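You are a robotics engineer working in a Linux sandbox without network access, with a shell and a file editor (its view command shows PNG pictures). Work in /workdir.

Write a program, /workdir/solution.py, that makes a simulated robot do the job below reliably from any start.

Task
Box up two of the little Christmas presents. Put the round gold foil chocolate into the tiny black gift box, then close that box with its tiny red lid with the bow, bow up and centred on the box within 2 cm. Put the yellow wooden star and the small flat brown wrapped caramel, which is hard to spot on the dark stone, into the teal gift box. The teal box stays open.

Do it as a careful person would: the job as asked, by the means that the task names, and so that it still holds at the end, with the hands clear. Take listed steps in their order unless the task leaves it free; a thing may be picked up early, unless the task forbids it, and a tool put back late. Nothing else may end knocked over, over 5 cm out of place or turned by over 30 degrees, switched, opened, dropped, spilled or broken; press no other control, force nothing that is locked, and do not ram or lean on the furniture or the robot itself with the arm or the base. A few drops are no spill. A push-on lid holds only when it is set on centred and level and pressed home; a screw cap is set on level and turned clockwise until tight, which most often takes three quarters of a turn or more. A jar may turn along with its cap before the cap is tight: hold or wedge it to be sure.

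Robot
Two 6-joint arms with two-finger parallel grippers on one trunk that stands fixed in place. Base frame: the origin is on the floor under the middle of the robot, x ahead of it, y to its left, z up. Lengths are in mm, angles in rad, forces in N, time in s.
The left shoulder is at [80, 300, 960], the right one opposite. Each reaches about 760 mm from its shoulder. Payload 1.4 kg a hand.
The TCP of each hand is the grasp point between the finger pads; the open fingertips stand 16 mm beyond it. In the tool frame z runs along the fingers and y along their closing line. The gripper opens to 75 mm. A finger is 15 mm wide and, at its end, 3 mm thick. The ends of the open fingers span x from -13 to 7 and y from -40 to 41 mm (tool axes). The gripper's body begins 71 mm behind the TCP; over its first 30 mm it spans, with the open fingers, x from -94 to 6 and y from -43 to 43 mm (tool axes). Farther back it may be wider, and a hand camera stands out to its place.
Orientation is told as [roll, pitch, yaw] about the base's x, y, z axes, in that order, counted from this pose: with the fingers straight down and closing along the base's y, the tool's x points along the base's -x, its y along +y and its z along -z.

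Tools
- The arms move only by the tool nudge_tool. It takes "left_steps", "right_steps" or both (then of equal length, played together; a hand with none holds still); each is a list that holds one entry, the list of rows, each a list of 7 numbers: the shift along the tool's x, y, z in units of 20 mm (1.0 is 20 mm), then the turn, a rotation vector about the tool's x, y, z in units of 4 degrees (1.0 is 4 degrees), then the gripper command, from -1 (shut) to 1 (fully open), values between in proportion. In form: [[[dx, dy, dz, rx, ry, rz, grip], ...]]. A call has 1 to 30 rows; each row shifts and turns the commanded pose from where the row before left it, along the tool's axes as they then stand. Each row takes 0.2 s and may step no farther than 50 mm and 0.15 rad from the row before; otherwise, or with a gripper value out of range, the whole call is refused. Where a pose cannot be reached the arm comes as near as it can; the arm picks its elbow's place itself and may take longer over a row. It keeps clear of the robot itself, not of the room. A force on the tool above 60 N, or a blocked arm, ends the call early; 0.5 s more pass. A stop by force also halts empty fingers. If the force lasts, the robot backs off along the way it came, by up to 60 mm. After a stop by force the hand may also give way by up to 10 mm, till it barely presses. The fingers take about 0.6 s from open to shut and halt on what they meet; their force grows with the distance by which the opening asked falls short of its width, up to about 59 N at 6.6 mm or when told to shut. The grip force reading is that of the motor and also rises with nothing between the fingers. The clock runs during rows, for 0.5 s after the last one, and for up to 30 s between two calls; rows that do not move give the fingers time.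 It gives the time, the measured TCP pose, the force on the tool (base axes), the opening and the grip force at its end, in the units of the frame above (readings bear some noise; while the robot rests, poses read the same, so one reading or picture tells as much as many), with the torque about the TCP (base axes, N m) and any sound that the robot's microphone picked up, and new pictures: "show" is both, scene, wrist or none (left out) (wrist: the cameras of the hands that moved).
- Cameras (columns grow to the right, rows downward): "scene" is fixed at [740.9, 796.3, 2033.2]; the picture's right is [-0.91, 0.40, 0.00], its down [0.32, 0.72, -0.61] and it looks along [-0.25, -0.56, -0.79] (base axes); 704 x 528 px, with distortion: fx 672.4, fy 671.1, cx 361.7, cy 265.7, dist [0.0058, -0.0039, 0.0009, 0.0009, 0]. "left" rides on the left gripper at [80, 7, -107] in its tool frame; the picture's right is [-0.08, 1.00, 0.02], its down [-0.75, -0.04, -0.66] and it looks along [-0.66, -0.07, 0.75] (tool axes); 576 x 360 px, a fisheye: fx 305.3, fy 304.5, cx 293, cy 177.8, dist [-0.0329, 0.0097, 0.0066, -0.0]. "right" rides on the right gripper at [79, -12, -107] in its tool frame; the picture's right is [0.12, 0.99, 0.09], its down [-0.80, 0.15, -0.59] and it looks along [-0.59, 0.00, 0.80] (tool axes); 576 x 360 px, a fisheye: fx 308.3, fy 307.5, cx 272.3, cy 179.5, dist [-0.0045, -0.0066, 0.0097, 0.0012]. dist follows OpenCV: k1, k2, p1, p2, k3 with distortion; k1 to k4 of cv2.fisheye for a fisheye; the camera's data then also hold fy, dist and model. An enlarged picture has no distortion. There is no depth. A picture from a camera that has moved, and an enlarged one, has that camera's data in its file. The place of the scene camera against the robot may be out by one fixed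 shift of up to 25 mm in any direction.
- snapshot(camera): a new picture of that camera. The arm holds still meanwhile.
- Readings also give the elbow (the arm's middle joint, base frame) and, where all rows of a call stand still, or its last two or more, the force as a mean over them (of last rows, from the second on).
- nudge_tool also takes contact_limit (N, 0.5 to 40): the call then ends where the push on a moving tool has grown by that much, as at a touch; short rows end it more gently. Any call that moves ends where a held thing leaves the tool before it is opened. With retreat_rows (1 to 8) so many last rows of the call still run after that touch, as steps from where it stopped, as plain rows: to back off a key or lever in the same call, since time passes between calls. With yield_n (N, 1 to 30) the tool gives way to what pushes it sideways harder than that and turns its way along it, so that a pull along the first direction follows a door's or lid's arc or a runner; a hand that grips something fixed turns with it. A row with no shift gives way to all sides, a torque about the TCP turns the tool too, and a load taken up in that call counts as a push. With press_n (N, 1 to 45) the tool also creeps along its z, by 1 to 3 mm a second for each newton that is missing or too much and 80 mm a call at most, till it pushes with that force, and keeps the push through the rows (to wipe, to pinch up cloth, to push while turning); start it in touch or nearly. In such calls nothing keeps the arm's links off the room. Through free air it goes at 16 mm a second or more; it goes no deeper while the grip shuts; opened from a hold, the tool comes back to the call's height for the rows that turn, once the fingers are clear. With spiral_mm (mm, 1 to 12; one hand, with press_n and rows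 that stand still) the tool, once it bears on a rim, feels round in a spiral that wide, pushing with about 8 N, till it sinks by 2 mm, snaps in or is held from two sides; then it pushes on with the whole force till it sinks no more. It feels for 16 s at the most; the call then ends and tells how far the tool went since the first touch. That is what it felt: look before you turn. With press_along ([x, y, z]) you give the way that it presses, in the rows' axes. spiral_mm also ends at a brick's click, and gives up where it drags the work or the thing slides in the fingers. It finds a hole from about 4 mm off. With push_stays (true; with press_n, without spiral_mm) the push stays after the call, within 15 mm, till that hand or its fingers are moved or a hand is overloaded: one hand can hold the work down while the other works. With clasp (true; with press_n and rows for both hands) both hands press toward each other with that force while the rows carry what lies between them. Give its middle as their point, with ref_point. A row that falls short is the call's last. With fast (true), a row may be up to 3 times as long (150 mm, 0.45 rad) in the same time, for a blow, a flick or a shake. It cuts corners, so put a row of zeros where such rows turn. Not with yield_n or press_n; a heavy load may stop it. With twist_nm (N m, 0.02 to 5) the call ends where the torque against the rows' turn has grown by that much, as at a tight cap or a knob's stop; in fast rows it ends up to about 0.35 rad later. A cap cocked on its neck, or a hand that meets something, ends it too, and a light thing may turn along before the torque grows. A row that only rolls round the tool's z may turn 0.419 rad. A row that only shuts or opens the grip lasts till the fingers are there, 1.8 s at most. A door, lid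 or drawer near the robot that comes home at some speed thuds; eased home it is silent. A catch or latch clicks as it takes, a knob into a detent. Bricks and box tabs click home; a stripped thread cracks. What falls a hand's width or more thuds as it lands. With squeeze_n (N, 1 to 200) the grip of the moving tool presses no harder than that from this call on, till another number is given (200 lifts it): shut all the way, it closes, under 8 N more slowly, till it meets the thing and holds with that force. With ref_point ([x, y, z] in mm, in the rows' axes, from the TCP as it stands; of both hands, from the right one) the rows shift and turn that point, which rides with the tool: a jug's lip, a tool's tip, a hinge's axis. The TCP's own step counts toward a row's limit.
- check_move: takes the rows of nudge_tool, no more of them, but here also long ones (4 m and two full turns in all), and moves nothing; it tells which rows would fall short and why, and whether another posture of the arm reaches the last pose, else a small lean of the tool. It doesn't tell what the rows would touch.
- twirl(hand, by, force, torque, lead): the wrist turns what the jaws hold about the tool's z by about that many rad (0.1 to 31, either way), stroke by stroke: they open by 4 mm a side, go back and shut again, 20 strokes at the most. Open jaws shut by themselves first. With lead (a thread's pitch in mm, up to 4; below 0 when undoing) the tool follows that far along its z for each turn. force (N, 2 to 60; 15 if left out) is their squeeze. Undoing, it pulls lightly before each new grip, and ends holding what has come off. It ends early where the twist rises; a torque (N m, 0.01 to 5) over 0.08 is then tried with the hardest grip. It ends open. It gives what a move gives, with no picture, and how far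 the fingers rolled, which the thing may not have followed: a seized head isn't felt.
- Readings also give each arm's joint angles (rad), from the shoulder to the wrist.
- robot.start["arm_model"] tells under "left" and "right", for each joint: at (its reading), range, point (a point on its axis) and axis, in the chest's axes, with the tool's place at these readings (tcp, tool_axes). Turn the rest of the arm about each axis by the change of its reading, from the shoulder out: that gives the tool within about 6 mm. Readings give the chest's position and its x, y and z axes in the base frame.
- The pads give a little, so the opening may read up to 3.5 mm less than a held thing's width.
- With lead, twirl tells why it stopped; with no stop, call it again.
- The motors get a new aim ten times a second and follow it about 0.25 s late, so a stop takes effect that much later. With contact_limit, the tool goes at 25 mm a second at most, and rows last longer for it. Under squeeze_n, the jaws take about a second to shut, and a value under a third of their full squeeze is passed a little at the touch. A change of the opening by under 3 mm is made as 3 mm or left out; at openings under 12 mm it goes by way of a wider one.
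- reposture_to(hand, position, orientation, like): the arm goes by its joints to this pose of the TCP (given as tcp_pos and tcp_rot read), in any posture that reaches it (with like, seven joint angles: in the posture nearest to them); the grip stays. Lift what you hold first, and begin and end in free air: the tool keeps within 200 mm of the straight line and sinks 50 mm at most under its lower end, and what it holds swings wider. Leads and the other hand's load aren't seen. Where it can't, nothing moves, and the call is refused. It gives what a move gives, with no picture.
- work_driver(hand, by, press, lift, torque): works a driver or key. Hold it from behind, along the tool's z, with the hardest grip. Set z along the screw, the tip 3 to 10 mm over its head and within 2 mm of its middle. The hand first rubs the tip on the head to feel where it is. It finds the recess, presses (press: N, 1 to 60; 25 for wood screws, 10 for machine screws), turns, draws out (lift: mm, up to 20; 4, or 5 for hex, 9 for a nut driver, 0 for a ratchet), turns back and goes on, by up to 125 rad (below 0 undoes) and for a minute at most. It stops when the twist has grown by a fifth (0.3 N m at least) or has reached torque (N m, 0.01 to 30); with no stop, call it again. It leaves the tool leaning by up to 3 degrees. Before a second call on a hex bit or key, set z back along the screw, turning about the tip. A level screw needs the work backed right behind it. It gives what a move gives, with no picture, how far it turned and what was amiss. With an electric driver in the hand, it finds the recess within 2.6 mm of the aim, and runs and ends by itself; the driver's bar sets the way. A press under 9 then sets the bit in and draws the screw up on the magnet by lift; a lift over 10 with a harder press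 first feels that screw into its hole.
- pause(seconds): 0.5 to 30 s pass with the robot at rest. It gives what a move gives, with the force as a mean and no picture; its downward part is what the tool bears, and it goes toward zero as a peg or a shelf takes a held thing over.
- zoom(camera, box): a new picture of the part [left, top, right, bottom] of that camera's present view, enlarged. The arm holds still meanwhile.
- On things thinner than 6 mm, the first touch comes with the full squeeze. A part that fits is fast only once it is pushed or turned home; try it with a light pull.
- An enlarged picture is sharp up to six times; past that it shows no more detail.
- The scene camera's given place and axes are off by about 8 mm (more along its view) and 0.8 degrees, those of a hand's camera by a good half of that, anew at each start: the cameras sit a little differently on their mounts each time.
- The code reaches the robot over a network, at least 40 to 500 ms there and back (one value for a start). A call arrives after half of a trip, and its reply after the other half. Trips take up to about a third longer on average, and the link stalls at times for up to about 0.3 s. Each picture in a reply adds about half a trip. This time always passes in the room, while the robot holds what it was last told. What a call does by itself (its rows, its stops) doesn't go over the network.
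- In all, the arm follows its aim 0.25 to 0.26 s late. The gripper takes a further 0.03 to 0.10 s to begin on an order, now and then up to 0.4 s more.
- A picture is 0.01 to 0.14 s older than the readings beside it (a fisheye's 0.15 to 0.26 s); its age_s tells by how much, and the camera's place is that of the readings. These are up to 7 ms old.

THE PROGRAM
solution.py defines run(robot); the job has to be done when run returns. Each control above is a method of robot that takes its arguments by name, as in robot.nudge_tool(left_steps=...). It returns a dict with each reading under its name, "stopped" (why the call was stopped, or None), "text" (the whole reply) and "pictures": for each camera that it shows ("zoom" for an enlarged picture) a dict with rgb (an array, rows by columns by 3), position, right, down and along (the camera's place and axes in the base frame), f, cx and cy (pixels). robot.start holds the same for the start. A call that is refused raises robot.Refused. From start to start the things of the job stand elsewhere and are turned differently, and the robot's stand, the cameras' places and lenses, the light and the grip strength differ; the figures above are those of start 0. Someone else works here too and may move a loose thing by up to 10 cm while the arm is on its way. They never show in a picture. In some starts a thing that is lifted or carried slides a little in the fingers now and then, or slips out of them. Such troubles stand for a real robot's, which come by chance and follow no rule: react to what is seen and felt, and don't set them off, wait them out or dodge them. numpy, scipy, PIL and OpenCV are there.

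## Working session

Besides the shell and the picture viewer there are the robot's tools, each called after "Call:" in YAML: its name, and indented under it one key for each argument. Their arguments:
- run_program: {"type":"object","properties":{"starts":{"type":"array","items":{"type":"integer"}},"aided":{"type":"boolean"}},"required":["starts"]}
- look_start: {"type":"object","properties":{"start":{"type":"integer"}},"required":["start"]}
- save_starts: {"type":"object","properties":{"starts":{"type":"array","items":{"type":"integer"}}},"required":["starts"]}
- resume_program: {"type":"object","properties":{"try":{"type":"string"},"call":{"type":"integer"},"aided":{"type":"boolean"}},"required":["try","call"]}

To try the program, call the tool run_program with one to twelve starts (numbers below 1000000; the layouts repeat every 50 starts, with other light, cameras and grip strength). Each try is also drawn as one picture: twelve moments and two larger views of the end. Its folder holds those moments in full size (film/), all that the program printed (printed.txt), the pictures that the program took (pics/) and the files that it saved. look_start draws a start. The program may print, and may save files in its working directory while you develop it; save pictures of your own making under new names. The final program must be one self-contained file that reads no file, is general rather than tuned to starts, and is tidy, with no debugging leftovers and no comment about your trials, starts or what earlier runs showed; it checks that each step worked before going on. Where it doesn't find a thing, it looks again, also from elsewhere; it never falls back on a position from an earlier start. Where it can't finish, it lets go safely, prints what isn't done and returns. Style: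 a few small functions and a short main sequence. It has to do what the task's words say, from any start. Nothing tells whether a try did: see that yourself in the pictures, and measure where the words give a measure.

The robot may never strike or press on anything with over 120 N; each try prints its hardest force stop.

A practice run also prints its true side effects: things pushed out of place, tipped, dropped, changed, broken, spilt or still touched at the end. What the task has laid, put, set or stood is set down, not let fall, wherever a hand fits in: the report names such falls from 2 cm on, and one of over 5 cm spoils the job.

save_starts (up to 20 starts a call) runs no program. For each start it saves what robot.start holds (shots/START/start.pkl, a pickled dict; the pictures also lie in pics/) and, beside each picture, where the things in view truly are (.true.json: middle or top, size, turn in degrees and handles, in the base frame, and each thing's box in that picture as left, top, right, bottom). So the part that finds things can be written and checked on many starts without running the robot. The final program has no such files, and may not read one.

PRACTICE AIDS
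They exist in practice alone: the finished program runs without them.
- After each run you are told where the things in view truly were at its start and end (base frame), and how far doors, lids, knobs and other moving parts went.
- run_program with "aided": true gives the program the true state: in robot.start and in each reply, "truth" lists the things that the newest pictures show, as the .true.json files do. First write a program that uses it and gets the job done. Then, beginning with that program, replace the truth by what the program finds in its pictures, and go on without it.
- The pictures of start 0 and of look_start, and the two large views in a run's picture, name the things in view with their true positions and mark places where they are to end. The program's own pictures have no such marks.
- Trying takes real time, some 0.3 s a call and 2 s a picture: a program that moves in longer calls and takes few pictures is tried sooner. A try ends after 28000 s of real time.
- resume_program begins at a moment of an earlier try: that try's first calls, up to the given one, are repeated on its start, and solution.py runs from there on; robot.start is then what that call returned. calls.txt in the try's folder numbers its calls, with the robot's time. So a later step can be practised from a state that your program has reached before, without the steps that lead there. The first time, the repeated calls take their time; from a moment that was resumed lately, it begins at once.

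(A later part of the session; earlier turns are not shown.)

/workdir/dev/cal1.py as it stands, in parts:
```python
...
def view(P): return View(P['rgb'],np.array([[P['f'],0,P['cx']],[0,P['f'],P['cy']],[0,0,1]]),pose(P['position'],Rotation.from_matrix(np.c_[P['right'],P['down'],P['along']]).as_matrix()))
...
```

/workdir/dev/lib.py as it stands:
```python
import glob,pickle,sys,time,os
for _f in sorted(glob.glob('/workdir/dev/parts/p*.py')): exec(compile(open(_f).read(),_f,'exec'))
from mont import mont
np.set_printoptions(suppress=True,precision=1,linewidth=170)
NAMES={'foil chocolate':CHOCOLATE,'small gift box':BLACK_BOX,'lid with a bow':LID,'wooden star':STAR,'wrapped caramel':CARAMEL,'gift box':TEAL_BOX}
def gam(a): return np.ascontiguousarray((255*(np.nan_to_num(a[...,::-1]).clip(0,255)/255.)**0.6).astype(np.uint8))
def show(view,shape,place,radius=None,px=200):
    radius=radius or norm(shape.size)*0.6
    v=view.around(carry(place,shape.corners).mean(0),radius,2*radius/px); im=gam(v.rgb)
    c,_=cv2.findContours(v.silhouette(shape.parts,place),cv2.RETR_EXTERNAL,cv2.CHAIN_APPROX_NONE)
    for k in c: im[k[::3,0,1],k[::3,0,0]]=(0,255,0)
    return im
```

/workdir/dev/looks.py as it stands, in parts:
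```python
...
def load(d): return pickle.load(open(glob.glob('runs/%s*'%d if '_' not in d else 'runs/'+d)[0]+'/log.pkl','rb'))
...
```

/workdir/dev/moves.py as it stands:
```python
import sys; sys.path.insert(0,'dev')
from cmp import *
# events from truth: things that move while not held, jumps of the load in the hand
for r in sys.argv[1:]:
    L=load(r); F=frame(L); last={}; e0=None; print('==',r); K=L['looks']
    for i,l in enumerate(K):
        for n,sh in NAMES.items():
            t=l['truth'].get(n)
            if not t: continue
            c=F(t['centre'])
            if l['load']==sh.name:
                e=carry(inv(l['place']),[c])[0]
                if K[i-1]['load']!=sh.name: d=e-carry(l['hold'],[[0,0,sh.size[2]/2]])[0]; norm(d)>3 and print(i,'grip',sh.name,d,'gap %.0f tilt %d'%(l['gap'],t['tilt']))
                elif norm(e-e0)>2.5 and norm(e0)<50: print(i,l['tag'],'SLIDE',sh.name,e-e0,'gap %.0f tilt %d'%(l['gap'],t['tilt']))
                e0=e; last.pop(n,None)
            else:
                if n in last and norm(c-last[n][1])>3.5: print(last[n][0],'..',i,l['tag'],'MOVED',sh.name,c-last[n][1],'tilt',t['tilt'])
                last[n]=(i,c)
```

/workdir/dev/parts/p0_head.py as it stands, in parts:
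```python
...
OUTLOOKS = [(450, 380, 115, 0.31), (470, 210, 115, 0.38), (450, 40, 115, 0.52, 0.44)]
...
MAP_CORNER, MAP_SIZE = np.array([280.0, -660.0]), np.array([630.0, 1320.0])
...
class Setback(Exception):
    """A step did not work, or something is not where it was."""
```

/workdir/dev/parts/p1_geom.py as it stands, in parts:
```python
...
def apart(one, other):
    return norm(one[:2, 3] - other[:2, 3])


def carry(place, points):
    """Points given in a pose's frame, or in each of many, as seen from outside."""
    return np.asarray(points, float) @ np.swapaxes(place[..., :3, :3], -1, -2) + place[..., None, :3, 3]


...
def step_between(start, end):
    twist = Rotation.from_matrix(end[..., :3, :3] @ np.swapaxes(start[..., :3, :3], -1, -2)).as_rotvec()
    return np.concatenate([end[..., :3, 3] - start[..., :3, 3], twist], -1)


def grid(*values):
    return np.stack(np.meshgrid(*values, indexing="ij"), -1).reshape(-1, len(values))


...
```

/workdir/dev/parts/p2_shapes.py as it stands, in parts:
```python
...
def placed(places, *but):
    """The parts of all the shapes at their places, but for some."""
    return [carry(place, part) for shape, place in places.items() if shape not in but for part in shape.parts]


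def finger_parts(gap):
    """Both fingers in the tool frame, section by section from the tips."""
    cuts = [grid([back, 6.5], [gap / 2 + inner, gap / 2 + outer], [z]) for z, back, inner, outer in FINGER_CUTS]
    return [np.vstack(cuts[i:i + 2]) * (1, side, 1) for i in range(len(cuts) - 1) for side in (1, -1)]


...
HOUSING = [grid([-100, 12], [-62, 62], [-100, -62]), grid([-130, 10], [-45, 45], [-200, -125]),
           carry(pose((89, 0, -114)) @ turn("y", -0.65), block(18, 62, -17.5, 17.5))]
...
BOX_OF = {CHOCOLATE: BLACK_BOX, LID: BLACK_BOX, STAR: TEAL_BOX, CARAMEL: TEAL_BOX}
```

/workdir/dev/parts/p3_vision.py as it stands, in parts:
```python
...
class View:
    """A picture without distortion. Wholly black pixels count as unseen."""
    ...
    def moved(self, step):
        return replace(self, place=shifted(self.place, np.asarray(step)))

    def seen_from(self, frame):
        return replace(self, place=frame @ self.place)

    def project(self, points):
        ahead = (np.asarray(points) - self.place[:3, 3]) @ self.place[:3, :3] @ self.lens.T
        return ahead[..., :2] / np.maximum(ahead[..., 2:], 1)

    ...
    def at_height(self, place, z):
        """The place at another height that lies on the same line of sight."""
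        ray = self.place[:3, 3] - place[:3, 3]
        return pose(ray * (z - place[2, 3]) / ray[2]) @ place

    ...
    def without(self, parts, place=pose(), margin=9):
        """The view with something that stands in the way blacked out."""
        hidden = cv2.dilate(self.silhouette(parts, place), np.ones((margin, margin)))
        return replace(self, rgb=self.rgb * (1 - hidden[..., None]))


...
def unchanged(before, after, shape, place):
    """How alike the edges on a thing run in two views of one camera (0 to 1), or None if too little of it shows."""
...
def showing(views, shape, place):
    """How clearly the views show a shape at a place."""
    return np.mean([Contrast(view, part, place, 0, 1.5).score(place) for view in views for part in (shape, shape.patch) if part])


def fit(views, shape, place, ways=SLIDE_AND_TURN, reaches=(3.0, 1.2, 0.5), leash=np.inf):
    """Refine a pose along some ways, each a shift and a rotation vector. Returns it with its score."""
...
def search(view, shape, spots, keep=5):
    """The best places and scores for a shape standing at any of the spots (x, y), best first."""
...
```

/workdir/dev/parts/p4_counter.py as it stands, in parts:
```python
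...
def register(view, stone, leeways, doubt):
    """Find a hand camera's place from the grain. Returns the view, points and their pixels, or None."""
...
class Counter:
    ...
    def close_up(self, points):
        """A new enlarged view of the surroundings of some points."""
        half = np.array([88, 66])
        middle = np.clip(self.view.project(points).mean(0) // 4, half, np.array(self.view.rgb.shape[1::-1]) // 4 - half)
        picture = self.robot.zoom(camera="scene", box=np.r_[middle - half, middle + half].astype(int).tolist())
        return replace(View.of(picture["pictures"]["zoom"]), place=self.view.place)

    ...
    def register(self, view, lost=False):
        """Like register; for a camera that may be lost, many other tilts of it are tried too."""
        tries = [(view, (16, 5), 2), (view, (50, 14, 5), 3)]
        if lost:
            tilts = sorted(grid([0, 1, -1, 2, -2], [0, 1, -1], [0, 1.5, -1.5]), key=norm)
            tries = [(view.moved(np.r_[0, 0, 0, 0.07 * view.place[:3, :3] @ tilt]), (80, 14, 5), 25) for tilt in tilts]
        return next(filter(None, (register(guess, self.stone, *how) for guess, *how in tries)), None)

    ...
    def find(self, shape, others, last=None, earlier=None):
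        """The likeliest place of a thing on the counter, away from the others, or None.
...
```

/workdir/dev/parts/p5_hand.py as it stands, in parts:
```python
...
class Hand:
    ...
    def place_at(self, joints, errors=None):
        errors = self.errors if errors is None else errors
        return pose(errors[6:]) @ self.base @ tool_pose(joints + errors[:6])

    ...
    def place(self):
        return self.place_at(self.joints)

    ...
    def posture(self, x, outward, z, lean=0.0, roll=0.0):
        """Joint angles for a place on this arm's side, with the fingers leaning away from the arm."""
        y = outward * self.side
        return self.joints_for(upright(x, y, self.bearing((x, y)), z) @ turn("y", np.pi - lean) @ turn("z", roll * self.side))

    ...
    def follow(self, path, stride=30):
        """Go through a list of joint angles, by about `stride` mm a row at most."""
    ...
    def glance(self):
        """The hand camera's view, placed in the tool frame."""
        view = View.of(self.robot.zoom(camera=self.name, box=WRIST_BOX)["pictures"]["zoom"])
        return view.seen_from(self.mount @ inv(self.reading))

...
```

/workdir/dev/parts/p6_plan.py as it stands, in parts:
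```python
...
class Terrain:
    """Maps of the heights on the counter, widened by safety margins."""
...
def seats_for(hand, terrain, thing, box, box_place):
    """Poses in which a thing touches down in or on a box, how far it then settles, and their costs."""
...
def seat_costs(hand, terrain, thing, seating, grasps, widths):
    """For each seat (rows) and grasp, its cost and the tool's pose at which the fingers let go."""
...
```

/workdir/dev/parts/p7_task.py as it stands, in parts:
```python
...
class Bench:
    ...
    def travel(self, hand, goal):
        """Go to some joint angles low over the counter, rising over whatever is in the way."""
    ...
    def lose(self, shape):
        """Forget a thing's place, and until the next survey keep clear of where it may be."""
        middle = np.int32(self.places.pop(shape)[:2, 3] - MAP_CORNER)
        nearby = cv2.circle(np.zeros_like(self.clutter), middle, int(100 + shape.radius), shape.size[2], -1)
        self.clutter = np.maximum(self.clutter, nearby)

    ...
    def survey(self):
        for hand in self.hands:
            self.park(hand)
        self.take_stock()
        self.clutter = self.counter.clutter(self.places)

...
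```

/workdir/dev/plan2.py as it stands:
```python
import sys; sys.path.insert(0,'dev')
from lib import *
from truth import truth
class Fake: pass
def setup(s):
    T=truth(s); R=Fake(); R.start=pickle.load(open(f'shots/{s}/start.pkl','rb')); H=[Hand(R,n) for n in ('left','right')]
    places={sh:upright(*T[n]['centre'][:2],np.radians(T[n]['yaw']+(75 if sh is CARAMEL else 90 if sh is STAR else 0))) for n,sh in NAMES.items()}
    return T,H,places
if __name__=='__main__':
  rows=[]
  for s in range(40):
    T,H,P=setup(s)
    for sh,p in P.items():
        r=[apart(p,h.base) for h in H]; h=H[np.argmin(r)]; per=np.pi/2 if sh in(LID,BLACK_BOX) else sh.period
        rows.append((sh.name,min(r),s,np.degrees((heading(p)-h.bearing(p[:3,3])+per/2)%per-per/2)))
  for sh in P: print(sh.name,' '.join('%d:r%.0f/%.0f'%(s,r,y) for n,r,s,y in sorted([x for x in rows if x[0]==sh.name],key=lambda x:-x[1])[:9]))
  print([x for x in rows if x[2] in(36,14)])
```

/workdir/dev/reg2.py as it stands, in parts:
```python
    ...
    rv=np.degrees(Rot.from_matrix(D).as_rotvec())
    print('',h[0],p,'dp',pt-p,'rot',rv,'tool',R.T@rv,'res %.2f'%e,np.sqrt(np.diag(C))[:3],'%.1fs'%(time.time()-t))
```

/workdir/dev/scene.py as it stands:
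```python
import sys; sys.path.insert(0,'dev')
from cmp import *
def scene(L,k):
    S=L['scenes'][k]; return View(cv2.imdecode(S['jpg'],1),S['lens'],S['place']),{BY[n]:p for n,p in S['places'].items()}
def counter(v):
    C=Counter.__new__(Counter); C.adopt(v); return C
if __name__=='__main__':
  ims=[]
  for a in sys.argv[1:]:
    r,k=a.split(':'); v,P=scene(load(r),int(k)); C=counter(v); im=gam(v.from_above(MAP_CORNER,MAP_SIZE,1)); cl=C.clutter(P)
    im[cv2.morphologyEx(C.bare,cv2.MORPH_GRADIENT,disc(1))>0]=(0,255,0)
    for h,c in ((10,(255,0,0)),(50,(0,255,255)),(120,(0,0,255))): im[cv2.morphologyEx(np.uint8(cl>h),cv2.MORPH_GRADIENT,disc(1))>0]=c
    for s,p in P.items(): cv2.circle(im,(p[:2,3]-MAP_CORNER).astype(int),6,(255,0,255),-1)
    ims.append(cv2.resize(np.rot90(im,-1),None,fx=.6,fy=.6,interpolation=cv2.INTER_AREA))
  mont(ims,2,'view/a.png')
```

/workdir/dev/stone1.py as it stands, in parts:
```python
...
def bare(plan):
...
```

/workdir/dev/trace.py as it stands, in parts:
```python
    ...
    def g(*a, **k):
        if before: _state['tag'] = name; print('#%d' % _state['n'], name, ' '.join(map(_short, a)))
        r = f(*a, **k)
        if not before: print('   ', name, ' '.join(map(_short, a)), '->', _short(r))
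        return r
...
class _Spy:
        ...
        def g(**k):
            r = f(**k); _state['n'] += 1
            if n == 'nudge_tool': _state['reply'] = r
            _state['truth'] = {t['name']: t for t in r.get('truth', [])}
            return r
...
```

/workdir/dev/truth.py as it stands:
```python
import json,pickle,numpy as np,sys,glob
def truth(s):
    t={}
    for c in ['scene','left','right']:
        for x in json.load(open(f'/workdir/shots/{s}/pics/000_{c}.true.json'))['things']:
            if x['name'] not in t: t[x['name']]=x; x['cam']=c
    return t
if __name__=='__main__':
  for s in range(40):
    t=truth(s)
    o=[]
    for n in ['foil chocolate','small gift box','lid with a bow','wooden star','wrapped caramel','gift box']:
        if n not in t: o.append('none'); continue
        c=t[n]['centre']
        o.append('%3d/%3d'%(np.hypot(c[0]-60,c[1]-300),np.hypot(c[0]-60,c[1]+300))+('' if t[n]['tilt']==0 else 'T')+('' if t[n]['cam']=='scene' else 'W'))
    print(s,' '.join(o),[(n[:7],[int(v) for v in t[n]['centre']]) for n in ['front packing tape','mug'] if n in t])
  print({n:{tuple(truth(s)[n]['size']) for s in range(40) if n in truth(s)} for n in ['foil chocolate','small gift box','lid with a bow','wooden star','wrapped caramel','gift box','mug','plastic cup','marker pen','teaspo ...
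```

View /workdir/view/a.png

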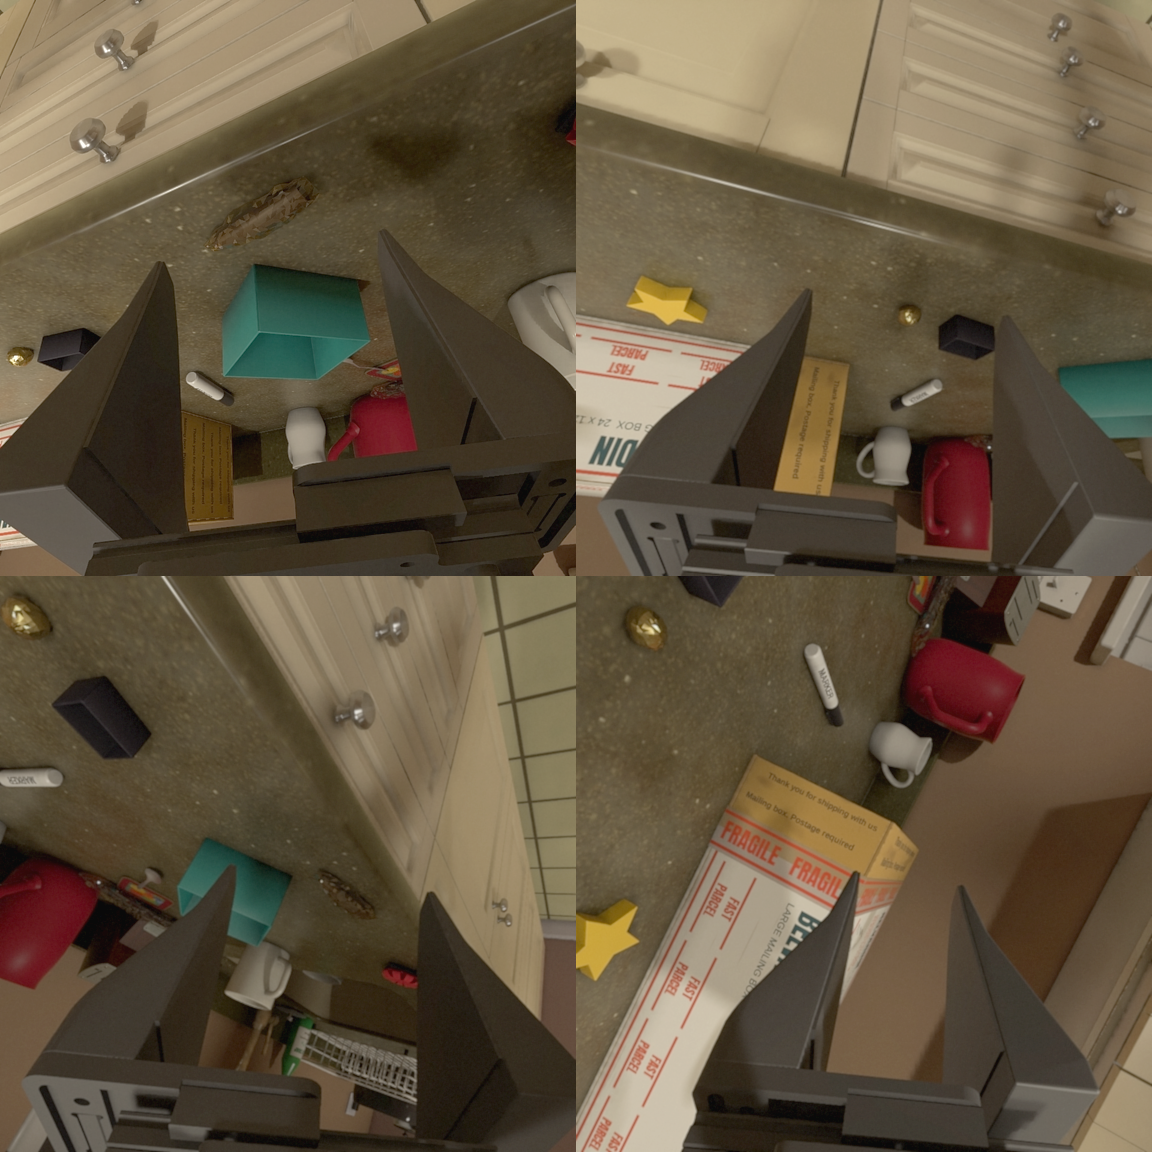

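```bash
cd /workdir && cat > /tmp/d.py <<'E'
import sys; sys.path.insert(0,'dev')
from scene import *
L=load('027_start26'); v,P=scene(L,0); C=counter(v)
print('edge',np.median(C.bare[460:860].argmax(1))+280)
for i in (4,5,6,7):
    l=L['looks'][i]; g=View(cv2.imdecode(l['jpg'],1),l['lens'],l['eye']).without(finger_parts(l['gap'])); view=g.seen_from(l['place'])
    tilts = sorted(grid([0, 1, -1, 2, -2], [0, 1, -1], [0, 1.5, -1.5]), key=norm)
    for t in tilts:
        r=register(view.moved(np.r_[0, 0, 0, 0.07 * view.place[:3, :3] @ t]),C.stone,(80,14,5),25)
        if r: print(i,t,len(r[1]),np.linalg.svd(r[1]-r[1].mean(0))[1][:2]/len(r[1])**.5,step_between(view.place,r[0].place)*np.repeat([1,57.3],3),'res %.2f'%np.median(norm(r[0].project(r[1])-r[2],axis=1)))
E
python3 /tmp/d.py | awk 'NR<4 || $1!=4' | head -60; for r in runs/027* runs/024* runs/023*; do grep -o "reg [0-9N]*" $r/printed.txt | awk '{n=$2=="N"?0:$2; if(n<30) printf n" "}' | cut -c1-150; echo " <- $r"; done | grep -v "^ <-" | paste - - | head -30
```

```text
edge 536.0
4 [0. 0. 0.] 35 [56.5 13.7] [-1.4 -1.6 12.1  1.4  0.8  0. ] res 0.09
4 [0. 1. 0.] 35 [56.5 13.7] [-1.7 -1.6 12.   1.4  0.8  0. ] res 0.08
5 [ 1. -1.  0.] 17 [88.8  9.1] [-15.2  35.3   1.4  -2.4   4.5   2.1] res 0.49
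5 [-1.  -1.   1.5] 15 [66.  18.3] [81.  30.2 39.1 -9.2  9.4 -3. ] res 0.93
6 [0. 0. 0.] 38 [74.2 38.6] [ -2.7 -17.1  11.    0.8  -2.    3.7] res 0.27
6 [0. 1. 0.] 31 [76.9 34.4] [-21.3 -18.3 -12.    1.1  -7.6   3.6] res 0.55
6 [ 0. -1.  0.] 34 [76.4 17. ] [ -5.7 -18.3   7.9   1.   -2.8   3.8] res 0.15
6 [-1.  0.  0.] 36 [74.7 35. ] [ -2.2 -17.8  11.4   0.9  -1.9   3.8] res 0.25
6 [1. 1. 0.] 14 [65.4 46.8] [ 14.2  16.3 -65.   -2.4 -12.2   0.6] res 1.59
6 [-1.  1.  0.] 36 [76.7 37.6] [ -7.3 -17.5   7.3   0.9  -3.1   3.6] res 0.29
6 [-1. -1.  0.] 39 [79.7 32.4] [ -2.9 -17.6  11.4   0.9  -2.    3.7] res 0.16
6 [ 0.   0.  -1.5] 37 [78.7 30.9] [ -2.2 -17.5  11.9   0.9  -1.8   3.7] res 0.20
6 [0.  1.  1.5] 22 [36.1 25.4] [ -3.1 -19.6  10.1   1.1  -2.2   4. ] res 0.13
6 [ 0.   1.  -1.5] 22 [72.7 23.3] [-17.8 -18.3  -8.1   1.   -6.6   3.7] res 0.18
6 [ 0.  -1.  -1.5] 36 [74.5 32.5] [ -2.3 -17.4  11.7   0.9  -1.9   3.7] res 0.24
6 [ 1.   0.  -1.5] 33 [76.3 20.9] [ -2.3 -17.3  12.2   0.9  -1.8   3.7] res 0.24
6 [-1.   0.   1.5] 37 [80.8 21.7] [ -2.2 -17.3  12.2   0.9  -1.8   3.7] res 0.21
6 [-1.   0.  -1.5] 34 [76.3 27.9] [ -1.9 -17.7  12.1   0.9  -1.7   3.7] res 0.24
6 [-2.  0.  0.] 31 [77.2 24.6] [-15.5 -18.1  -4.5   1.1  -5.8   3.6] res 0.31
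6 [ 1.  -1.  -1.5] 36 [76.6 35. ] [ -2.4 -17.5  11.1   0.9  -2.    3.7] res 0.23
6 [-1.   1.   1.5] 24 [81.4 23.9] [-25.1 -25.3 -20.3   1.8  -9.4   4.6] res 0.59
6 [-1.   1.  -1.5] 35 [75.7 28.8] [ -4.  -18.    9.8   1.   -2.3   3.8] res 0.18
6 [-1.  -1.  -1.5] 33 [59.2 33.1] [ -2.2 -19.4   9.4   1.1  -2.2   4. ] res 0.36
6 [-2.   0.  -1.5] 22 [69.3 33.6] [ -2.5  -7.2 -79.3   0.4 -23.    1.5] res 1.11
6 [ 2.   1.  -1.5] 16 [81.5 16.6] [ 37.9 -11.2  43.   -1.3  21.6   3.3] res 0.75
6 [-2.   1.   1.5] 36 [75.3 31. ] [ -2.2 -16.8  12.    0.8  -1.8   3.6] res 0.27
6 [-2.   1.  -1.5] 17 [30.1 16.2] [ -3.5 -19.5   8.6   1.1  -2.5   4. ] res 0.33
7 [0. 0. 0.] 34 [57.5 13.5] [ 1.9 -9.3 12.4  0.7 -1.7  3.8] res 0.17
7 [ 0. -1.  0.] 34 [55.9 21.5] [ 2.6 -9.5 12.5  0.7 -1.6  3.9] res 0.16
7 [-1.  0.  0.] 34 [57.5 13.6] [ 1.9 -9.2 12.5  0.7 -1.7  3.8] res 0.12
7 [ 1. -1.  0.] 35 [56.9 21.5] [ 3.  -9.  13.7  0.7 -1.4  3.8] res 0.18
7 [-1.  1.  0.] 34 [56.1 21.7] [ 0.8 -8.2 13.   0.5 -1.8  3.6] res 0.19
7 [-1. -1.  0.] 33 [56.6 21.7] [ 3.  -9.9 12.3  0.8 -1.6  3.9] res 0.17
7 [ 0.   0.  -1.5] 35 [56.8 21.6] [ 2.9 -9.6 12.8  0.7 -1.5  3.9] res 0.19
7 [ 0.   1.  -1.5] 34 [56.1 21.7] [ 0.6 -8.1 13.   0.5 -1.8  3.6] res 0.19
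7 [ 0.  -1.  -1.5] 36 [56.  28.5] [ 3.1 -9.7 12.6  0.8 -1.5  3.9] res 0.18
7 [ 1.   0.  -1.5] 34 [57.6 13.5] [ 1.7 -9.3 12.1  0.7 -1.8  3.8] res 0.14
7 [-1.   0.   1.5] 24 [46.4 24.2] [-16.8  -4.4   4.9  -0.4  -5.6   2.6] res 0.52
7 [-1.   0.  -1.5] 34 [57.4 21.7] [ 3.3 -9.4 13.5  0.7 -1.3  3.8] res 0.16
7 [-2.  0.  0.] 38 [56.9 32.1] [ 2.6 -8.4 14.4  0.6 -1.3  3.7] res 0.19
7 [ 1.   1.  -1.5] 34 [57.6 13.5] [ 1.7 -9.2 12.2  0.7 -1.8  3.8] res 0.12
7 [ 1.  -1.  -1.5] 33 [56.7 13.2] [ 0.5 -9.1 11.4  0.6 -2.1  3.8] res 0.15
7 [-1.   1.   1.5] 34 [57.5 13.5] [ 2.  -9.7 11.8  0.8 -1.8  3.9] res 0.13
7 [-1.   1.  -1.5] 36 [56.  28.5] [ 3.2 -9.9 12.4  0.8 -1.5  3.9] res 0.18
7 [-1.  -1.  -1.5] 35 [56.9 21.8] [ 1.  -8.  13.6  0.5 -1.7  3.6] res 0.17
7 [-2.  1.  0.] 33 [56.7 13.2] [ 1.  -9.3 11.4  0.7 -2.   3.8] res 0.15
7 [ 2.   0.  -1.5] 35 [56.7 21.5] [ 3.2 -9.4 13.3  0.7 -1.4  3.9] res 0.17
7 [-2.   1.   1.5] 34 [55.9 21.6] [ 2.8 -8.8 14.   0.6 -1.3  3.7] res 0.18
7 [-2.   1.  -1.5] 34 [56.1 21.7] [ 0.6 -8.2 12.9  0.5 -1.8  3.6] res 0.19
29 0 0 0 0 0 0 	28 25 27 0 22 27 0 0 0 0 0 0 
27 14 0 0 16 18 15 	17 0 0 0 0 0 
0 0 0 0 22 18 18 	28 19 29 21 0 0 0 26 22 0 0 0 
0 0 0 0 0 0 	15 15 28 0 0 0 25 0 0 0 0 0 0 
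29 23 21 21 27 	0 0 0 0 0 0 0 0 0 0 0 0 0 0 0 0 0 0 0 0 0 0 0 0 0 0 0 0 0 0 0 0 0 0 0 0 0 0 0 0 0 0 0 0 0 0 0 0 0 0 0 0 0 0 0 0 0 0 0 0 0 0 0 0 0 0 0 0 0 0 0 0 0 0 0 
0 21 21 27 20 27 0 0 0 0 0 0 	26 29 0 26 0 0 0 0 0 21 0 0 0 
29 29 22 22 28 28 0 0 0 	29 0 0 0 0 0 0 0 
22 29 0 19 0 19 0 20 0 0 0 0 0 0 	29 26 0 0 0 0 0 0 
25 14 19 29 22 26 0 0 0 0 0 0 	0 0 0 0 0 0 0 0 
29 29 26 22 21 25 20 20 0 0 0 0 	0 0 0 0 0 0 
17 29 26 24 22 21 24 22 0 0 0 0 0 0 0 0 0 0 	20 20 20 18 0 0 0 
28 0 0 0 0 0 0 	23 14 0 0 0 0 0 0 
23 0 0 0 0 0 0 	29 0 0 0 0 0 15 16 
16 23 0 0 0 0 0 0 	0 16 29 23 18 22 20 24 23 24 24 
18 22 25 22 24 24 0 0 0 	
```

```bash
cd /workdir && for r in runs/027* runs/024* runs/023*; do grep -h "confirm" $r/printed.txt | awk -v r=${r#runs/} '{l=$(NF-2); if(l!="None" && l<0.42) printf "%s %s %s w%s; ", r,$2,l,$NF}'; done; echo; cut -c1-200 runs/027_start15/printed.txt | grep -v "^ *$" | grep -v "area \|search teal\|search star\|search caramel\|search black\|search choc\|^Setback\|best_seat" | sed -e 's/ 0.0 y/ y/g; s/ t0\]/]/g' | awk '/#1[0-9][0-9] /{p=1} p' | head -120
```

```text
027_start13 caramel 0.412 w0.26; 027_start14 caramel 0.417 w0.01; 027_start14 caramel 0.381 w0.16; 027_start15 chocolate 0.00583 w0.05; 027_start20 chocolate 0.303 w0.46; 027_start20 chocolate 0.414 w0.54; 027_start20 chocolate 0.315 w0.43; 027_start20 caramel 0.371 w0.19; 027_start24 black 0.393 w0.54; 027_start24 black 0.275 w0.62; 027_start25 black -0.0466 w0.73; 027_start25 caramel 0.393 w0.25; 024_start19 black 0.037 w0.18; 024_start19 star -0.0143 w-0.02; 024_start5 caramel 0.325 w0.15; 024_start5 caramel 0.32 w0.16; 023_start0 chocolate 0.401 w0.82; 023_start5 chocolate 0.419 w0.76; 023_start5 caramel 0.385 w0.37; 023_start8 black 0.363 w0.65; 023_start8 black 0.143 w0.48; 
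#103 pick . right lid [0.0 6.7 19.3 y90 t41] 58
      look17 [558.9 -77.3 81.5 y-126 t46] reg 96 [ 1.3 -2.4 -0.1]
    search lid (([563.2 -65.6 y142] 0.654))
    confirm lid None wrist 0.64
      look18 [562.6 -69.7 59.4 y-125 t45] reg 95 [ 0.2 -0.2 -0.3]
      look19 [561.5 -68.4 52.1 y-125 t44] reg 91 [ 0.  -0.1 -0. ]
    search lid (([563.0 -66.6 y143] 0.654))
    confirm lid None wrist 0.61
#112 touch_down . right [559.4 -69.6 19.3 y-129 t41]
      look20 [558.5 -68.5 19.8 y-129 t41] reg 44 [-0.   0.9 -0.4]
    grip 53.0 -> gap 52.8 force 1.0 [559.5 -68.7 19.0 y-129 t41]
      look21 [558.6 -68.5 46.6 y-127 t44] reg 81 [-0.3  0.4 -0.6]
#121 seat . right black box
      look22 [587.4 -278.0 76.4 y152 t44] reg 42 [-0.3  2.6  0.4]
    confirm black box 0.845 wrist 0.82
      look23 [586.1 -285.6 80.8 y150 t44] reg 64 [ 0.  -0.2  0.7]
      look24 [588.4 -285.5 64.1 y151 t43] reg 60 [-0.2 -0.1 -0.3]
    confirm black box None wrist 0.82
#129 touch_down . right [588.9 -285.1 46.8 y152 t41]
#131 release . right 20 39
    grip 72.8 -> gap 72.8 force 0.0 [588.2 -285.5 46.5 y152 t41]
      look25 [587.9 -286.4 66.0 y150 t43] reg 55 [ 0.2 -0.1 -0.9]
#137 take_stock .
    search lid (([596.1 -276.7 y67] 0.396) ([811.2 258.1 y176] 0.336))
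  stock teal box[583.6 185.1 y0] star[499.0 445.3 y18] caramel[455.4 113.5 y119]
#147 look_around . lid
      look26 [451.7 382.6 118.5 y-167 t18] reg 121 [3.9 1.5 2.3]
    search lid (([520.2 552.8 y-2] 0.173) ([779.9 375.7 y33] 0.129))
      look27 [470.0 210.7 111.0 y168 t21] reg 83 [ 0.6 -1.6 -0.9]
    search lid (([814.6 222.0 y3] 0.266) ([777.4 364.6 y34] 0.23))
      look28 [449.8 40.9 104.8 y118 t28] reg 145 [-0.9 -0.3 -1.9]
    search lid (([632.7 -384.6 y88] 0.408) ([632.8 -384.7 y87] 0.404))
      look29 [449.6 -384.0 114.1 y167 t17] reg 79 [-0.3 -3.4  2.5]
    search lid (([798.8 -369.1 y50] 0.181) ([813.6 -499.5 y176] 0.177))
      look30 [469.6 -209.8 109.1 y-168 t21] reg 167 [-0.1  0.5 -0.4]
    search lid (([630.0 -301.2 y66] 0.475) ([628.6 -302.6 y117] 0.413))
      look31 [451.0 -39.7 107.8 y-118 t29] reg 150 [ 0.5  0.8 -0.6]
    search lid (([779.7 236.7 y84] 0.234) ([837.1 273.9 y174] 0.162))
SETBACK #165 the lid is nowhere to be seen
#165 recover .
#165 take_stock .
    search lid (([596.2 -276.6 y68] 0.395) ([811.0 258.3 y-177] 0.349))
  stock teal box[583.7 185.1 y0] star[498.9 445.4 y18] caramel[457.6 112.0 y116]
#175 look_around . lid
      look32 [449.7 377.0 120.0 y-168 t18] reg 125 [1.7 0.2 1.9]
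    search lid (([780.6 374.3 y22] 0.15) ([781.0 374.5 y21] 0.148))
      look33 [469.4 209.1 105.9 y168 t20] reg 86 [ 0.3 -1.  -0.9]
    search lid (([815.0 221.2 y-3] 0.255) ([815.2 221.8 y-3] 0.254))
      look34 [450.1 39.7 106.5 y118 t29] reg 145 [-0.6 -0.6 -1.6]
    search lid (([631.7 -383.9 y87] 0.399) ([632.2 -383.8 y90] 0.395))
      look35 [450.0 -382.5 115.1 y168 t18] reg 81 [-0.  -1.4  1.6]
    search lid (([733.5 -491.8 y74] 0.182) ([803.0 -386.6 y171] 0.179))
      look36 [470.5 -212.7 110.3 y-168 t21] reg 169 [-0.2 -0.3 -0.7]
    search lid (([631.5 -300.7 y79] 0.451) ([631.3 -301.4 y75] 0.443))
      look37 [449.8 -38.8 106.6 y-118 t29] reg 151 [ 0.4  1.2 -1.2]
    search lid (([786.4 232.9 y105] 0.299) ([789.8 239.0 y59] 0.269))
SETBACK #193 the lid is nowhere to be seen
#193 recover .
#193 take_stock .
    search lid (([596.2 -276.8 y68] 0.403) ([812.0 257.9 y-172] 0.327))
  stock teal box[582.9 185.2 y-0] star[499.0 445.4 y18] lid[596.2 -276.8 y68] caramel[455.4 113.5 y118]
#203 look_around . black box
      look38 [449.2 378.0 121.0 y-168 t18] reg 123 [1.7 0.4 1.9]
      look39 [469.0 210.0 109.8 y168 t21] reg 84 [ 0.5 -0.8 -1. ]
      look40 [448.5 41.6 104.9 y118 t28] reg 142 [-0.7 -0.4 -2.1]
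    plan_move (left right) . . lid black box . -> (right [-7.7 0.6 18.8 y-171 t52] 44 None)
#212 pick . right lid [-7.7 0.6 18.8 y-171 t52] 44
      look41 [592.3 -289.6 83.4 y-97 t54] reg 48 [ 1.7 -3.6 -0.1]
    search lid (([603.1 -249.8 y133] 0.223))
SETBACK #216 the lid is not where it was
    confirm lid None wrist 0.09
#216 recover .
#219 take_stock .
    search lid (([596.0 -276.7 y68] 0.398) ([811.0 258.2 y172] 0.335))
  stock teal box[583.8 185.1 y0] star[499.0 445.4 y18] black box[639.7 -516.6 y173] caramel[457.3 112.0 y116]
#229 look_around . lid
      look42 [450.1 379.4 121.3 y-168 t18] reg 120 [1.8 0.4 2.6]
    search lid (([518.0 553.6 y-7] 0.161) ([777.1 374.7 y27] 0.157))
      look43 [469.5 209.0 109.0 y168 t21] reg 83 [ 0.4 -0.9 -1. ]
    search lid (([814.5 221.8 y-0] 0.247) ([814.8 222.8 y171] 0.228))
      look44 [447.5 38.5 105.2 y118 t28] reg 143 [-0.9 -0.8 -2. ]
    search lid (([633.7 -381.5 y106] 0.401) ([616.1 -396.8 y113] 0.231))
      look45 [445.5 -379.0 112.3 y168 t18] reg 80 [-3.5  1.9  0. ]
    search lid (([630.2 -590.5 y110] 0.219) ([737.0 -490.9 y120] 0.19))
      look46 [469.8 -211.7 109.7 y-168 t21] reg 164 [-0.4  0.8 -0.6]
    search lid (([631.8 -302.1 y71] 0.418) ([631.8 -301.2 y76] 0.412))
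      look47 [450.2 -42.3 110.1 y-118 t28] reg 152 [ 0.5  0.3 -0.4]
    search lid (([784.6 248.6 y46] 0.152) ([800.4 281.4 y55] 0.0791))
SETBACK #247 the lid is nowhere to be seen
#247 recover .
#247 take_stock .
    search lid (([596.2 -277.1 y67] 0.403) ([810.7 257.5 y176] 0.338))
  stock teal box[583.8 185.2 y0] star[499.1 445.5 y18] lid[596.2 -277.1 y67] black box[639.7 -516.6 y173] caramel[457.6 111.9 y117]
    plan_move (left right) . . lid black box . -> (right [-7.9 0.3 17.7 y-175 t54] 44 None)
#257 pick . right lid [-7.9 0.3 17.7 y-175 t54] 44
      look48 [591.8 -291.1 80.9 y-101 t56] reg 46 [ 1.9 -3.3 -0.4]
    search lid (([609.4 -279.1 y97] 0.0726))
    confirm lid None wrist 0.05
      look49 [596.5 -283.0 55.2 y-104 t56] reg 51 [ 0.7 -0.4 -0.1]
      look50 [593.7 -283.1 46.1 y-101 t54] reg 60 [-0.4  1.5 -0.3]
    search lid (([588.9 -294.0 y77] 0.0861))
    confirm lid None wrist 0.00
#266 touch_down . right [593.1 -284.4 17.7 y-108 t54]
      look51 [594.9 -282.7 24.2 y-107 t55] reg 55 [1.7 1.3 0. ]
    grip 39.0 -> gap 39.1 force 2.0 [596.8 -283.1 18.8 y-107 t55]
SETBACK #276 the lid has left the fingers
#276 recover .
    grip 53.9 -> gap 53.9 force 0.0 [596.9 -282.3 52.6 y-102 t56]
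#281 take_stock .
    search lid (([593.6 -274.5 y61] 0.385) ([811.6 257.0 y-169] 0.303))
  stock teal box[583.7 185.1 y0] star[499.0 445.5 y18] lid[593.7 -276.6 y70] black box[639.7 -516.6 y173] caramel[455.4 113.3 y118]
    plan_move (left right) . . lid black box . -> (right [-7.7 0.6 18.8 y-171 t52] 44 None)
#291 pick . right lid [-7.7 0.6 18.8 y-171 t52] 44
      look53 [587.7 -289.9 81.0 y-94 t54] reg 58 [-0.9 -2.6 -0. ]
    search lid (([607.3 -280.5 y99] 0.0726))
    confirm lid None wrist 0.07
      look54 [593.4 -283.0 61.1 y-96 t54] reg 53 [ 0.5 -0.5  0.8]
      look55 [591.7 -282.3 45.2 y-97 t53] reg 61 [0.7 0.4 0.3]
    search lid (([586.8 -288.7 y86] 0.0625))
    confirm lid None wrist 0.02
```

```bash
cd /workdir && python3 dev/moves.py 027_start15 027_start20 2>&1 | cut -c1-900; python3 dev/scene.py 027_start15:0 027_start15:2
```

```text
== 027_start15
7 .. 8 pick MOVED chocolate [ 70.6 -29.1   0. ] tilt 0
52 grip lid [-16.   -0.2 -27.6] gap 39 tilt 7
56 .. 57 touch_down MOVED chocolate [-5.1  1.1  0. ] tilt 0
56 .. 57 touch_down MOVED black box [-5.   2.1  0. ] tilt 0
57 grip lid [-13.3   0.1 -26.7] gap 38 tilt 2
62 grip star [-1.6  4.4  0.8] gap 44 tilt 4
70 grip caramel [ 0.6  2.  -2.2] gap 28 tilt 4
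71 seat SLIDE caramel [-1.  -2.   1.9] gap 28 tilt 9
72 seat SLIDE caramel [ 2.2  1.7 -1.3] gap 28 tilt 7
== 027_start20
26 seat SLIDE lid [1.8 0.4 2.9] gap 39 tilt 7
32 grip star [ 0.4 -5.2  0.3] gap 44 tilt 5
33 seat SLIDE star [1.1 2.5 2.5] gap 44 tilt 24
40 grip caramel [22.   4.2 21.2] gap 0 tilt 0
46 seat SLIDE caramel [-0.7 -2.1 -1.3] gap 29 tilt 24
47 seat SLIDE caramel [0.5 1.9 3.7] gap 29 tilt 23
```

View /workdir/view/a.png

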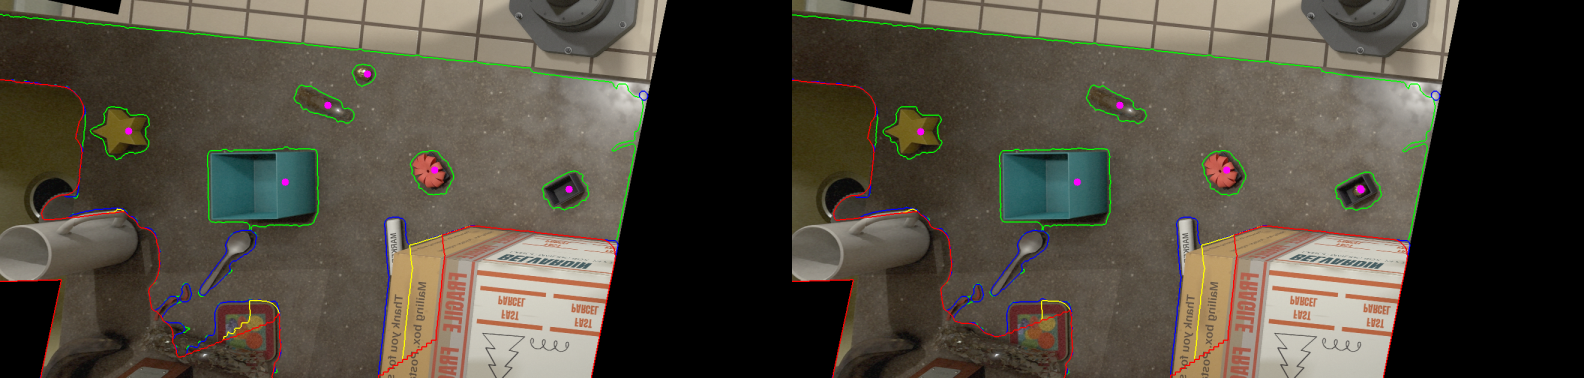

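```bash
cd /workdir && python3 - <<'E'
import sys; sys.path.insert(0,'dev'); from ed import ed
ed('p4','''    def register(self, view, lost=False):
        """Like register; for a camera that may be lost, many other tilts of it are tried too."""
        tries = [(view, (16, 5), 2), (view, (50, 14, 5), 3)]
        if lost:
            tilts = sorted(grid([0, 1, -1, 2, -2], [0, 1, -1], [0, 1.5, -1.5]), key=norm)
            tries = [(view.moved(np.r_[0, 0, 0, 0.07 * view.place[:3, :3] @ tilt]), (80, 14, 5), 25) for tilt in tilts]
        return next(filter(None, (register(guess, self.stone, *how) for guess, *how in tries)), None)
''','''    def track(self, view):
        """Register a hand's camera whose place is roughly known."""
        return register(view, self.stone, (16, 5), 2) or register(view, self.stone, (50, 14, 5), 3)

    def recognise(self, view):
        """Register a hand's camera that may be far off, by trying many tilts of it."""
        best, most = None, 28
        for tilt in sorted(grid([0, 1, -1, 2, -2], [0, 1, -1], [0, 1.5, -1.5]), key=norm):
            fix = register(view.moved(np.r_[0, 0, 0, 0.07 * view.place[:3, :3] @ tilt]), self.stone, (80, 14, 5), 25)
            if fix and len(fix[1]) > most:
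                best, most = fix, len(fix[1])
            if most > 60:
                break
        return best
''',
'''        if last is not None:
            seen.append(fit([view], shape, view.at_height(last, 0)))
        seen = [found for found in seen if found[1] > shape.sure]
''','''        seen = [found for found in seen if found[1] > shape.sure]
        if last is not None:
            again = fit([view], shape, view.at_height(last, 0))
            seen += [again] if again[1] > 0.7 * shape.sure else []
''',
'''    def extend(self, view):''','''    def front(self):
        """How far ahead the counter begins."""
        return MAP_CORNER[0] + np.median(self.bare[460:860].argmax(1))

    def extend(self, view):''')
ed('p6','costs.min(0) + 3]','costs.min(0, initial=np.inf) + 3]',
 '''    seat = np.array([seat_costs(hand, at_box, thing, seats_for(hand, at_box, thing, box, places[box]), grasps, widths)[0].min(0)
                     for hand in hands]) + awkward''',
 '''    seat = [seat_costs(hand, at_box, thing, seats_for(hand, at_box, thing, box, places[box]), grasps, widths)[0] for hand in hands]
    seat = np.array([costs.min(0, initial=np.inf) for costs in seat]) + awkward''')
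ed('p7','self.counter.register(stone)','self.counter.track(stone)',
 'self.counter.register(glance.seen_from(hand.place_at(joints)), lost=True)','self.counter.recognise(glance.seen_from(hand.place_at(joints)))',
'''    def confirm(self, hand, view, shape):
        """See that nobody has moved a thing since the last survey."""
        place, blocking = self.places[shape], finger_parts(hand.gap) + HOUSING
        if hand.load:
            blocking += placed({hand.load: hand.hold})
        now = self.counter.close_up(carry(place, shape.corners)).without(blocking, hand.place, 15)
        others = placed(self.places, shape, BOX_OF.get(shape))
        likeness = unchanged(self.counter.view.without(others, margin=3), now, shape, place)
        if likeness is None:
            there = shape.glossy or search(view, shape, place[:2, 3] + grid(*[np.arange(-12, 13, 3)] * 2), 1)[0][1] > 0.3
        else:
            there = likeness > 0.33
        found_there_again = any(apart(place, doubted) < 5 for doubted in self.doubted)
        if not (there or found_there_again):
            self.doubted.append(place)
            self.lose(shape)
            raise Setback(f"the {shape.name} is not where it was")
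''','''    def is_there(self, hand, view, shape):
        """Whether the hand's view, or else the scene camera, shows a thing where the last survey found it."""
        place, blocking = self.places[shape], finger_parts(hand.gap) + HOUSING
        if not shape.glossy and showing([view], shape, place) > 0.4:
            return True
        if shape.glossy and any(apart(place, doubted) < 5 for doubted in self.doubted):    # found there once more
            return True
        if hand.load:
            blocking += placed({hand.load: hand.hold})
        now = self.counter.close_up(carry(place, shape.corners)).without(blocking, hand.place, 15)
        others = placed(self.places, shape, BOX_OF.get(shape))
        likeness = unchanged(self.counter.view.without(others, margin=3), now, shape, place)
        if likeness is None:
            return shape.glossy or search(view, shape, place[:2, 3] + grid(*[np.arange(-12, 13, 3)] * 2), 1)[0][1] > 0.3
        return likeness > 0.25

    def confirm(self, hand, view, shape):
        if not self.is_there(hand, view, shape):
            self.doubted.append(self.places[shape])
            self.lose(shape)
            raise Setback(f"the {shape.name} is not where it was")
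''',
'''    def calibrate(self):''','''    def outlooks(self, hand):
        """Postures from which a hand's camera sees its side of the counter."""
        farther = np.clip(self.counter.front() - 400, 0, 110)
        return [hand.posture(x + farther, outward, 115, lean + farther / 350, roll) for x, outward, lean, roll in OUTLOOKS]

    def calibrate(self):''',
'''            for outlook in OUTLOOKS:
                hand.follow([hand.posture(*outlook)], stride=40)''','''            for outlook in self.outlooks(hand):
                hand.follow([outlook], stride=40)''',
'''            for outlook in OUTLOOKS:
                self.travel(hand, hand.posture(*outlook))''','''            for outlook in self.outlooks(hand):
                self.travel(hand, outlook)''',
'''        box = self.counter.find(BOX_OF[thing], {})
        if box is not None:
            self.places[BOX_OF[thing]] = box
        terrain = self.terrain(thing)
''','''        others = {shape: place for shape, place in self.places.items() if shape not in (thing, box)}
        box_place = self.counter.find(box, others, self.places.get(box))
        terrain = Terrain(self.clutter, others if box_place is None else {**others, box: box_place})
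''',
'''        thing, origin = hand.load, self.places[hand.load]
''','''        thing, box, origin = hand.load, BOX_OF[hand.load], self.places[hand.load]
''',
'except (Setback, self.robot.Refused) as','except (Setback, self.robot.Refused, ValueError, cv2.error) as')
ed('p0','OUTLOOKS = [(450, 380, 115, 0.31), (470, 210, 115, 0.38), (450, 40, 115, 0.52, 0.44)]','OUTLOOKS = [(450, 380, 0.31, 0), (470, 210, 0.38, 0), (450, 40, 0.52, 0.44)]')
E
cat > /tmp/d.py <<'E'
import sys; sys.path.insert(0,'dev')
from scene import *
from plan2 import setup
T,H,P=setup(26)
for f in (0,50,110):
  for x,o,l,r in OUTLOOKS:
    q=H[0].posture(x+f,o,115,l+f/350,r); print(f,q*57.3,carry(H[0].place_at(q),[[82,0,-104]]))
for r in sorted(glob.glob('runs/027*')):
    L=load(r[5:]); v,P=scene(L,0); C=counter(v); T=L['looks'][2]['truth']
    from truth import truth
    T=truth(int(r.split('start')[1])%50)
    print(r[8:],C.front(),{k:T[k]['centre'][:2] for k in ('mug','front packing tape') if k in T})
E
python3 /tmp/d.py
```

```text
0 [11.6 22.9 52.4 87.  -0.  -0. ] [[342.4 357.9 189. ]]
0 [-12.4  24.   51.5  82.8  -0.    0. ] [[357.9 234.6 181.2]]
0 [-36.2  26.7  50.1  73.4   1.3  23. ] [[372.8 133.4 168.4]]
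50 [10.3 26.5 48.8 78.8  0.  -0. ] [[382.7 358.7 172.6]]
50 [-11.1  27.6  48.4  74.1  -0.   -0. ] [[399.3 233.6 164.2]]
50 [-33.   28.8  50.3  62.9   1.5  23.3] [[412.3 132.4 151.3]]
110 [ 9.1 31.2 45.1 67.9  0.  -0. ] [[434.3 359.9 151.5]]
110 [-9.8 32.5 44.9 62.8  0.  -0. ] [[452.3 232.1 142.5]]
110 [-29.8  32.7  49.6  49.9   1.7  23.7] [[463.5 129.5 129.9]]
_start12 379.0 {'mug': [717.0, 344.0], 'front packing tape': [660.0, -292.0]}
_start13 444.0 {'front packing tape': [739.0, -322.0]}
_start14 514.0 {'mug': [792.0, 329.0], 'front packing tape': [767.0, -348.0]}
_start15 370.5 {'front packing tape': [690.0, -227.0]}
_start17 328.0 {'mug': [653.0, 403.0], 'front packing tape': [630.0, -270.0]}
_start20 393.0 {'mug': [717.0, 262.0], 'front packing tape': [632.0, -336.0]}
_start21 353.0 {'front packing tape': [667.0, -405.0]}
_start23 398.0 {'mug': [707.0, 257.0], 'front packing tape': [638.0, -398.0]}
_start24 376.0 {'mug': [662.0, 263.0], 'front packing tape': [600.0, -384.0]}
_start25 371.0 {'mug': [608.0, 372.0], 'front packing tape': [681.0, -255.0]}
_start26 536.0 {'mug': [786.0, 406.0]}
_start5 465.0 {'front packing tape': [773.0, -361.0]}
```

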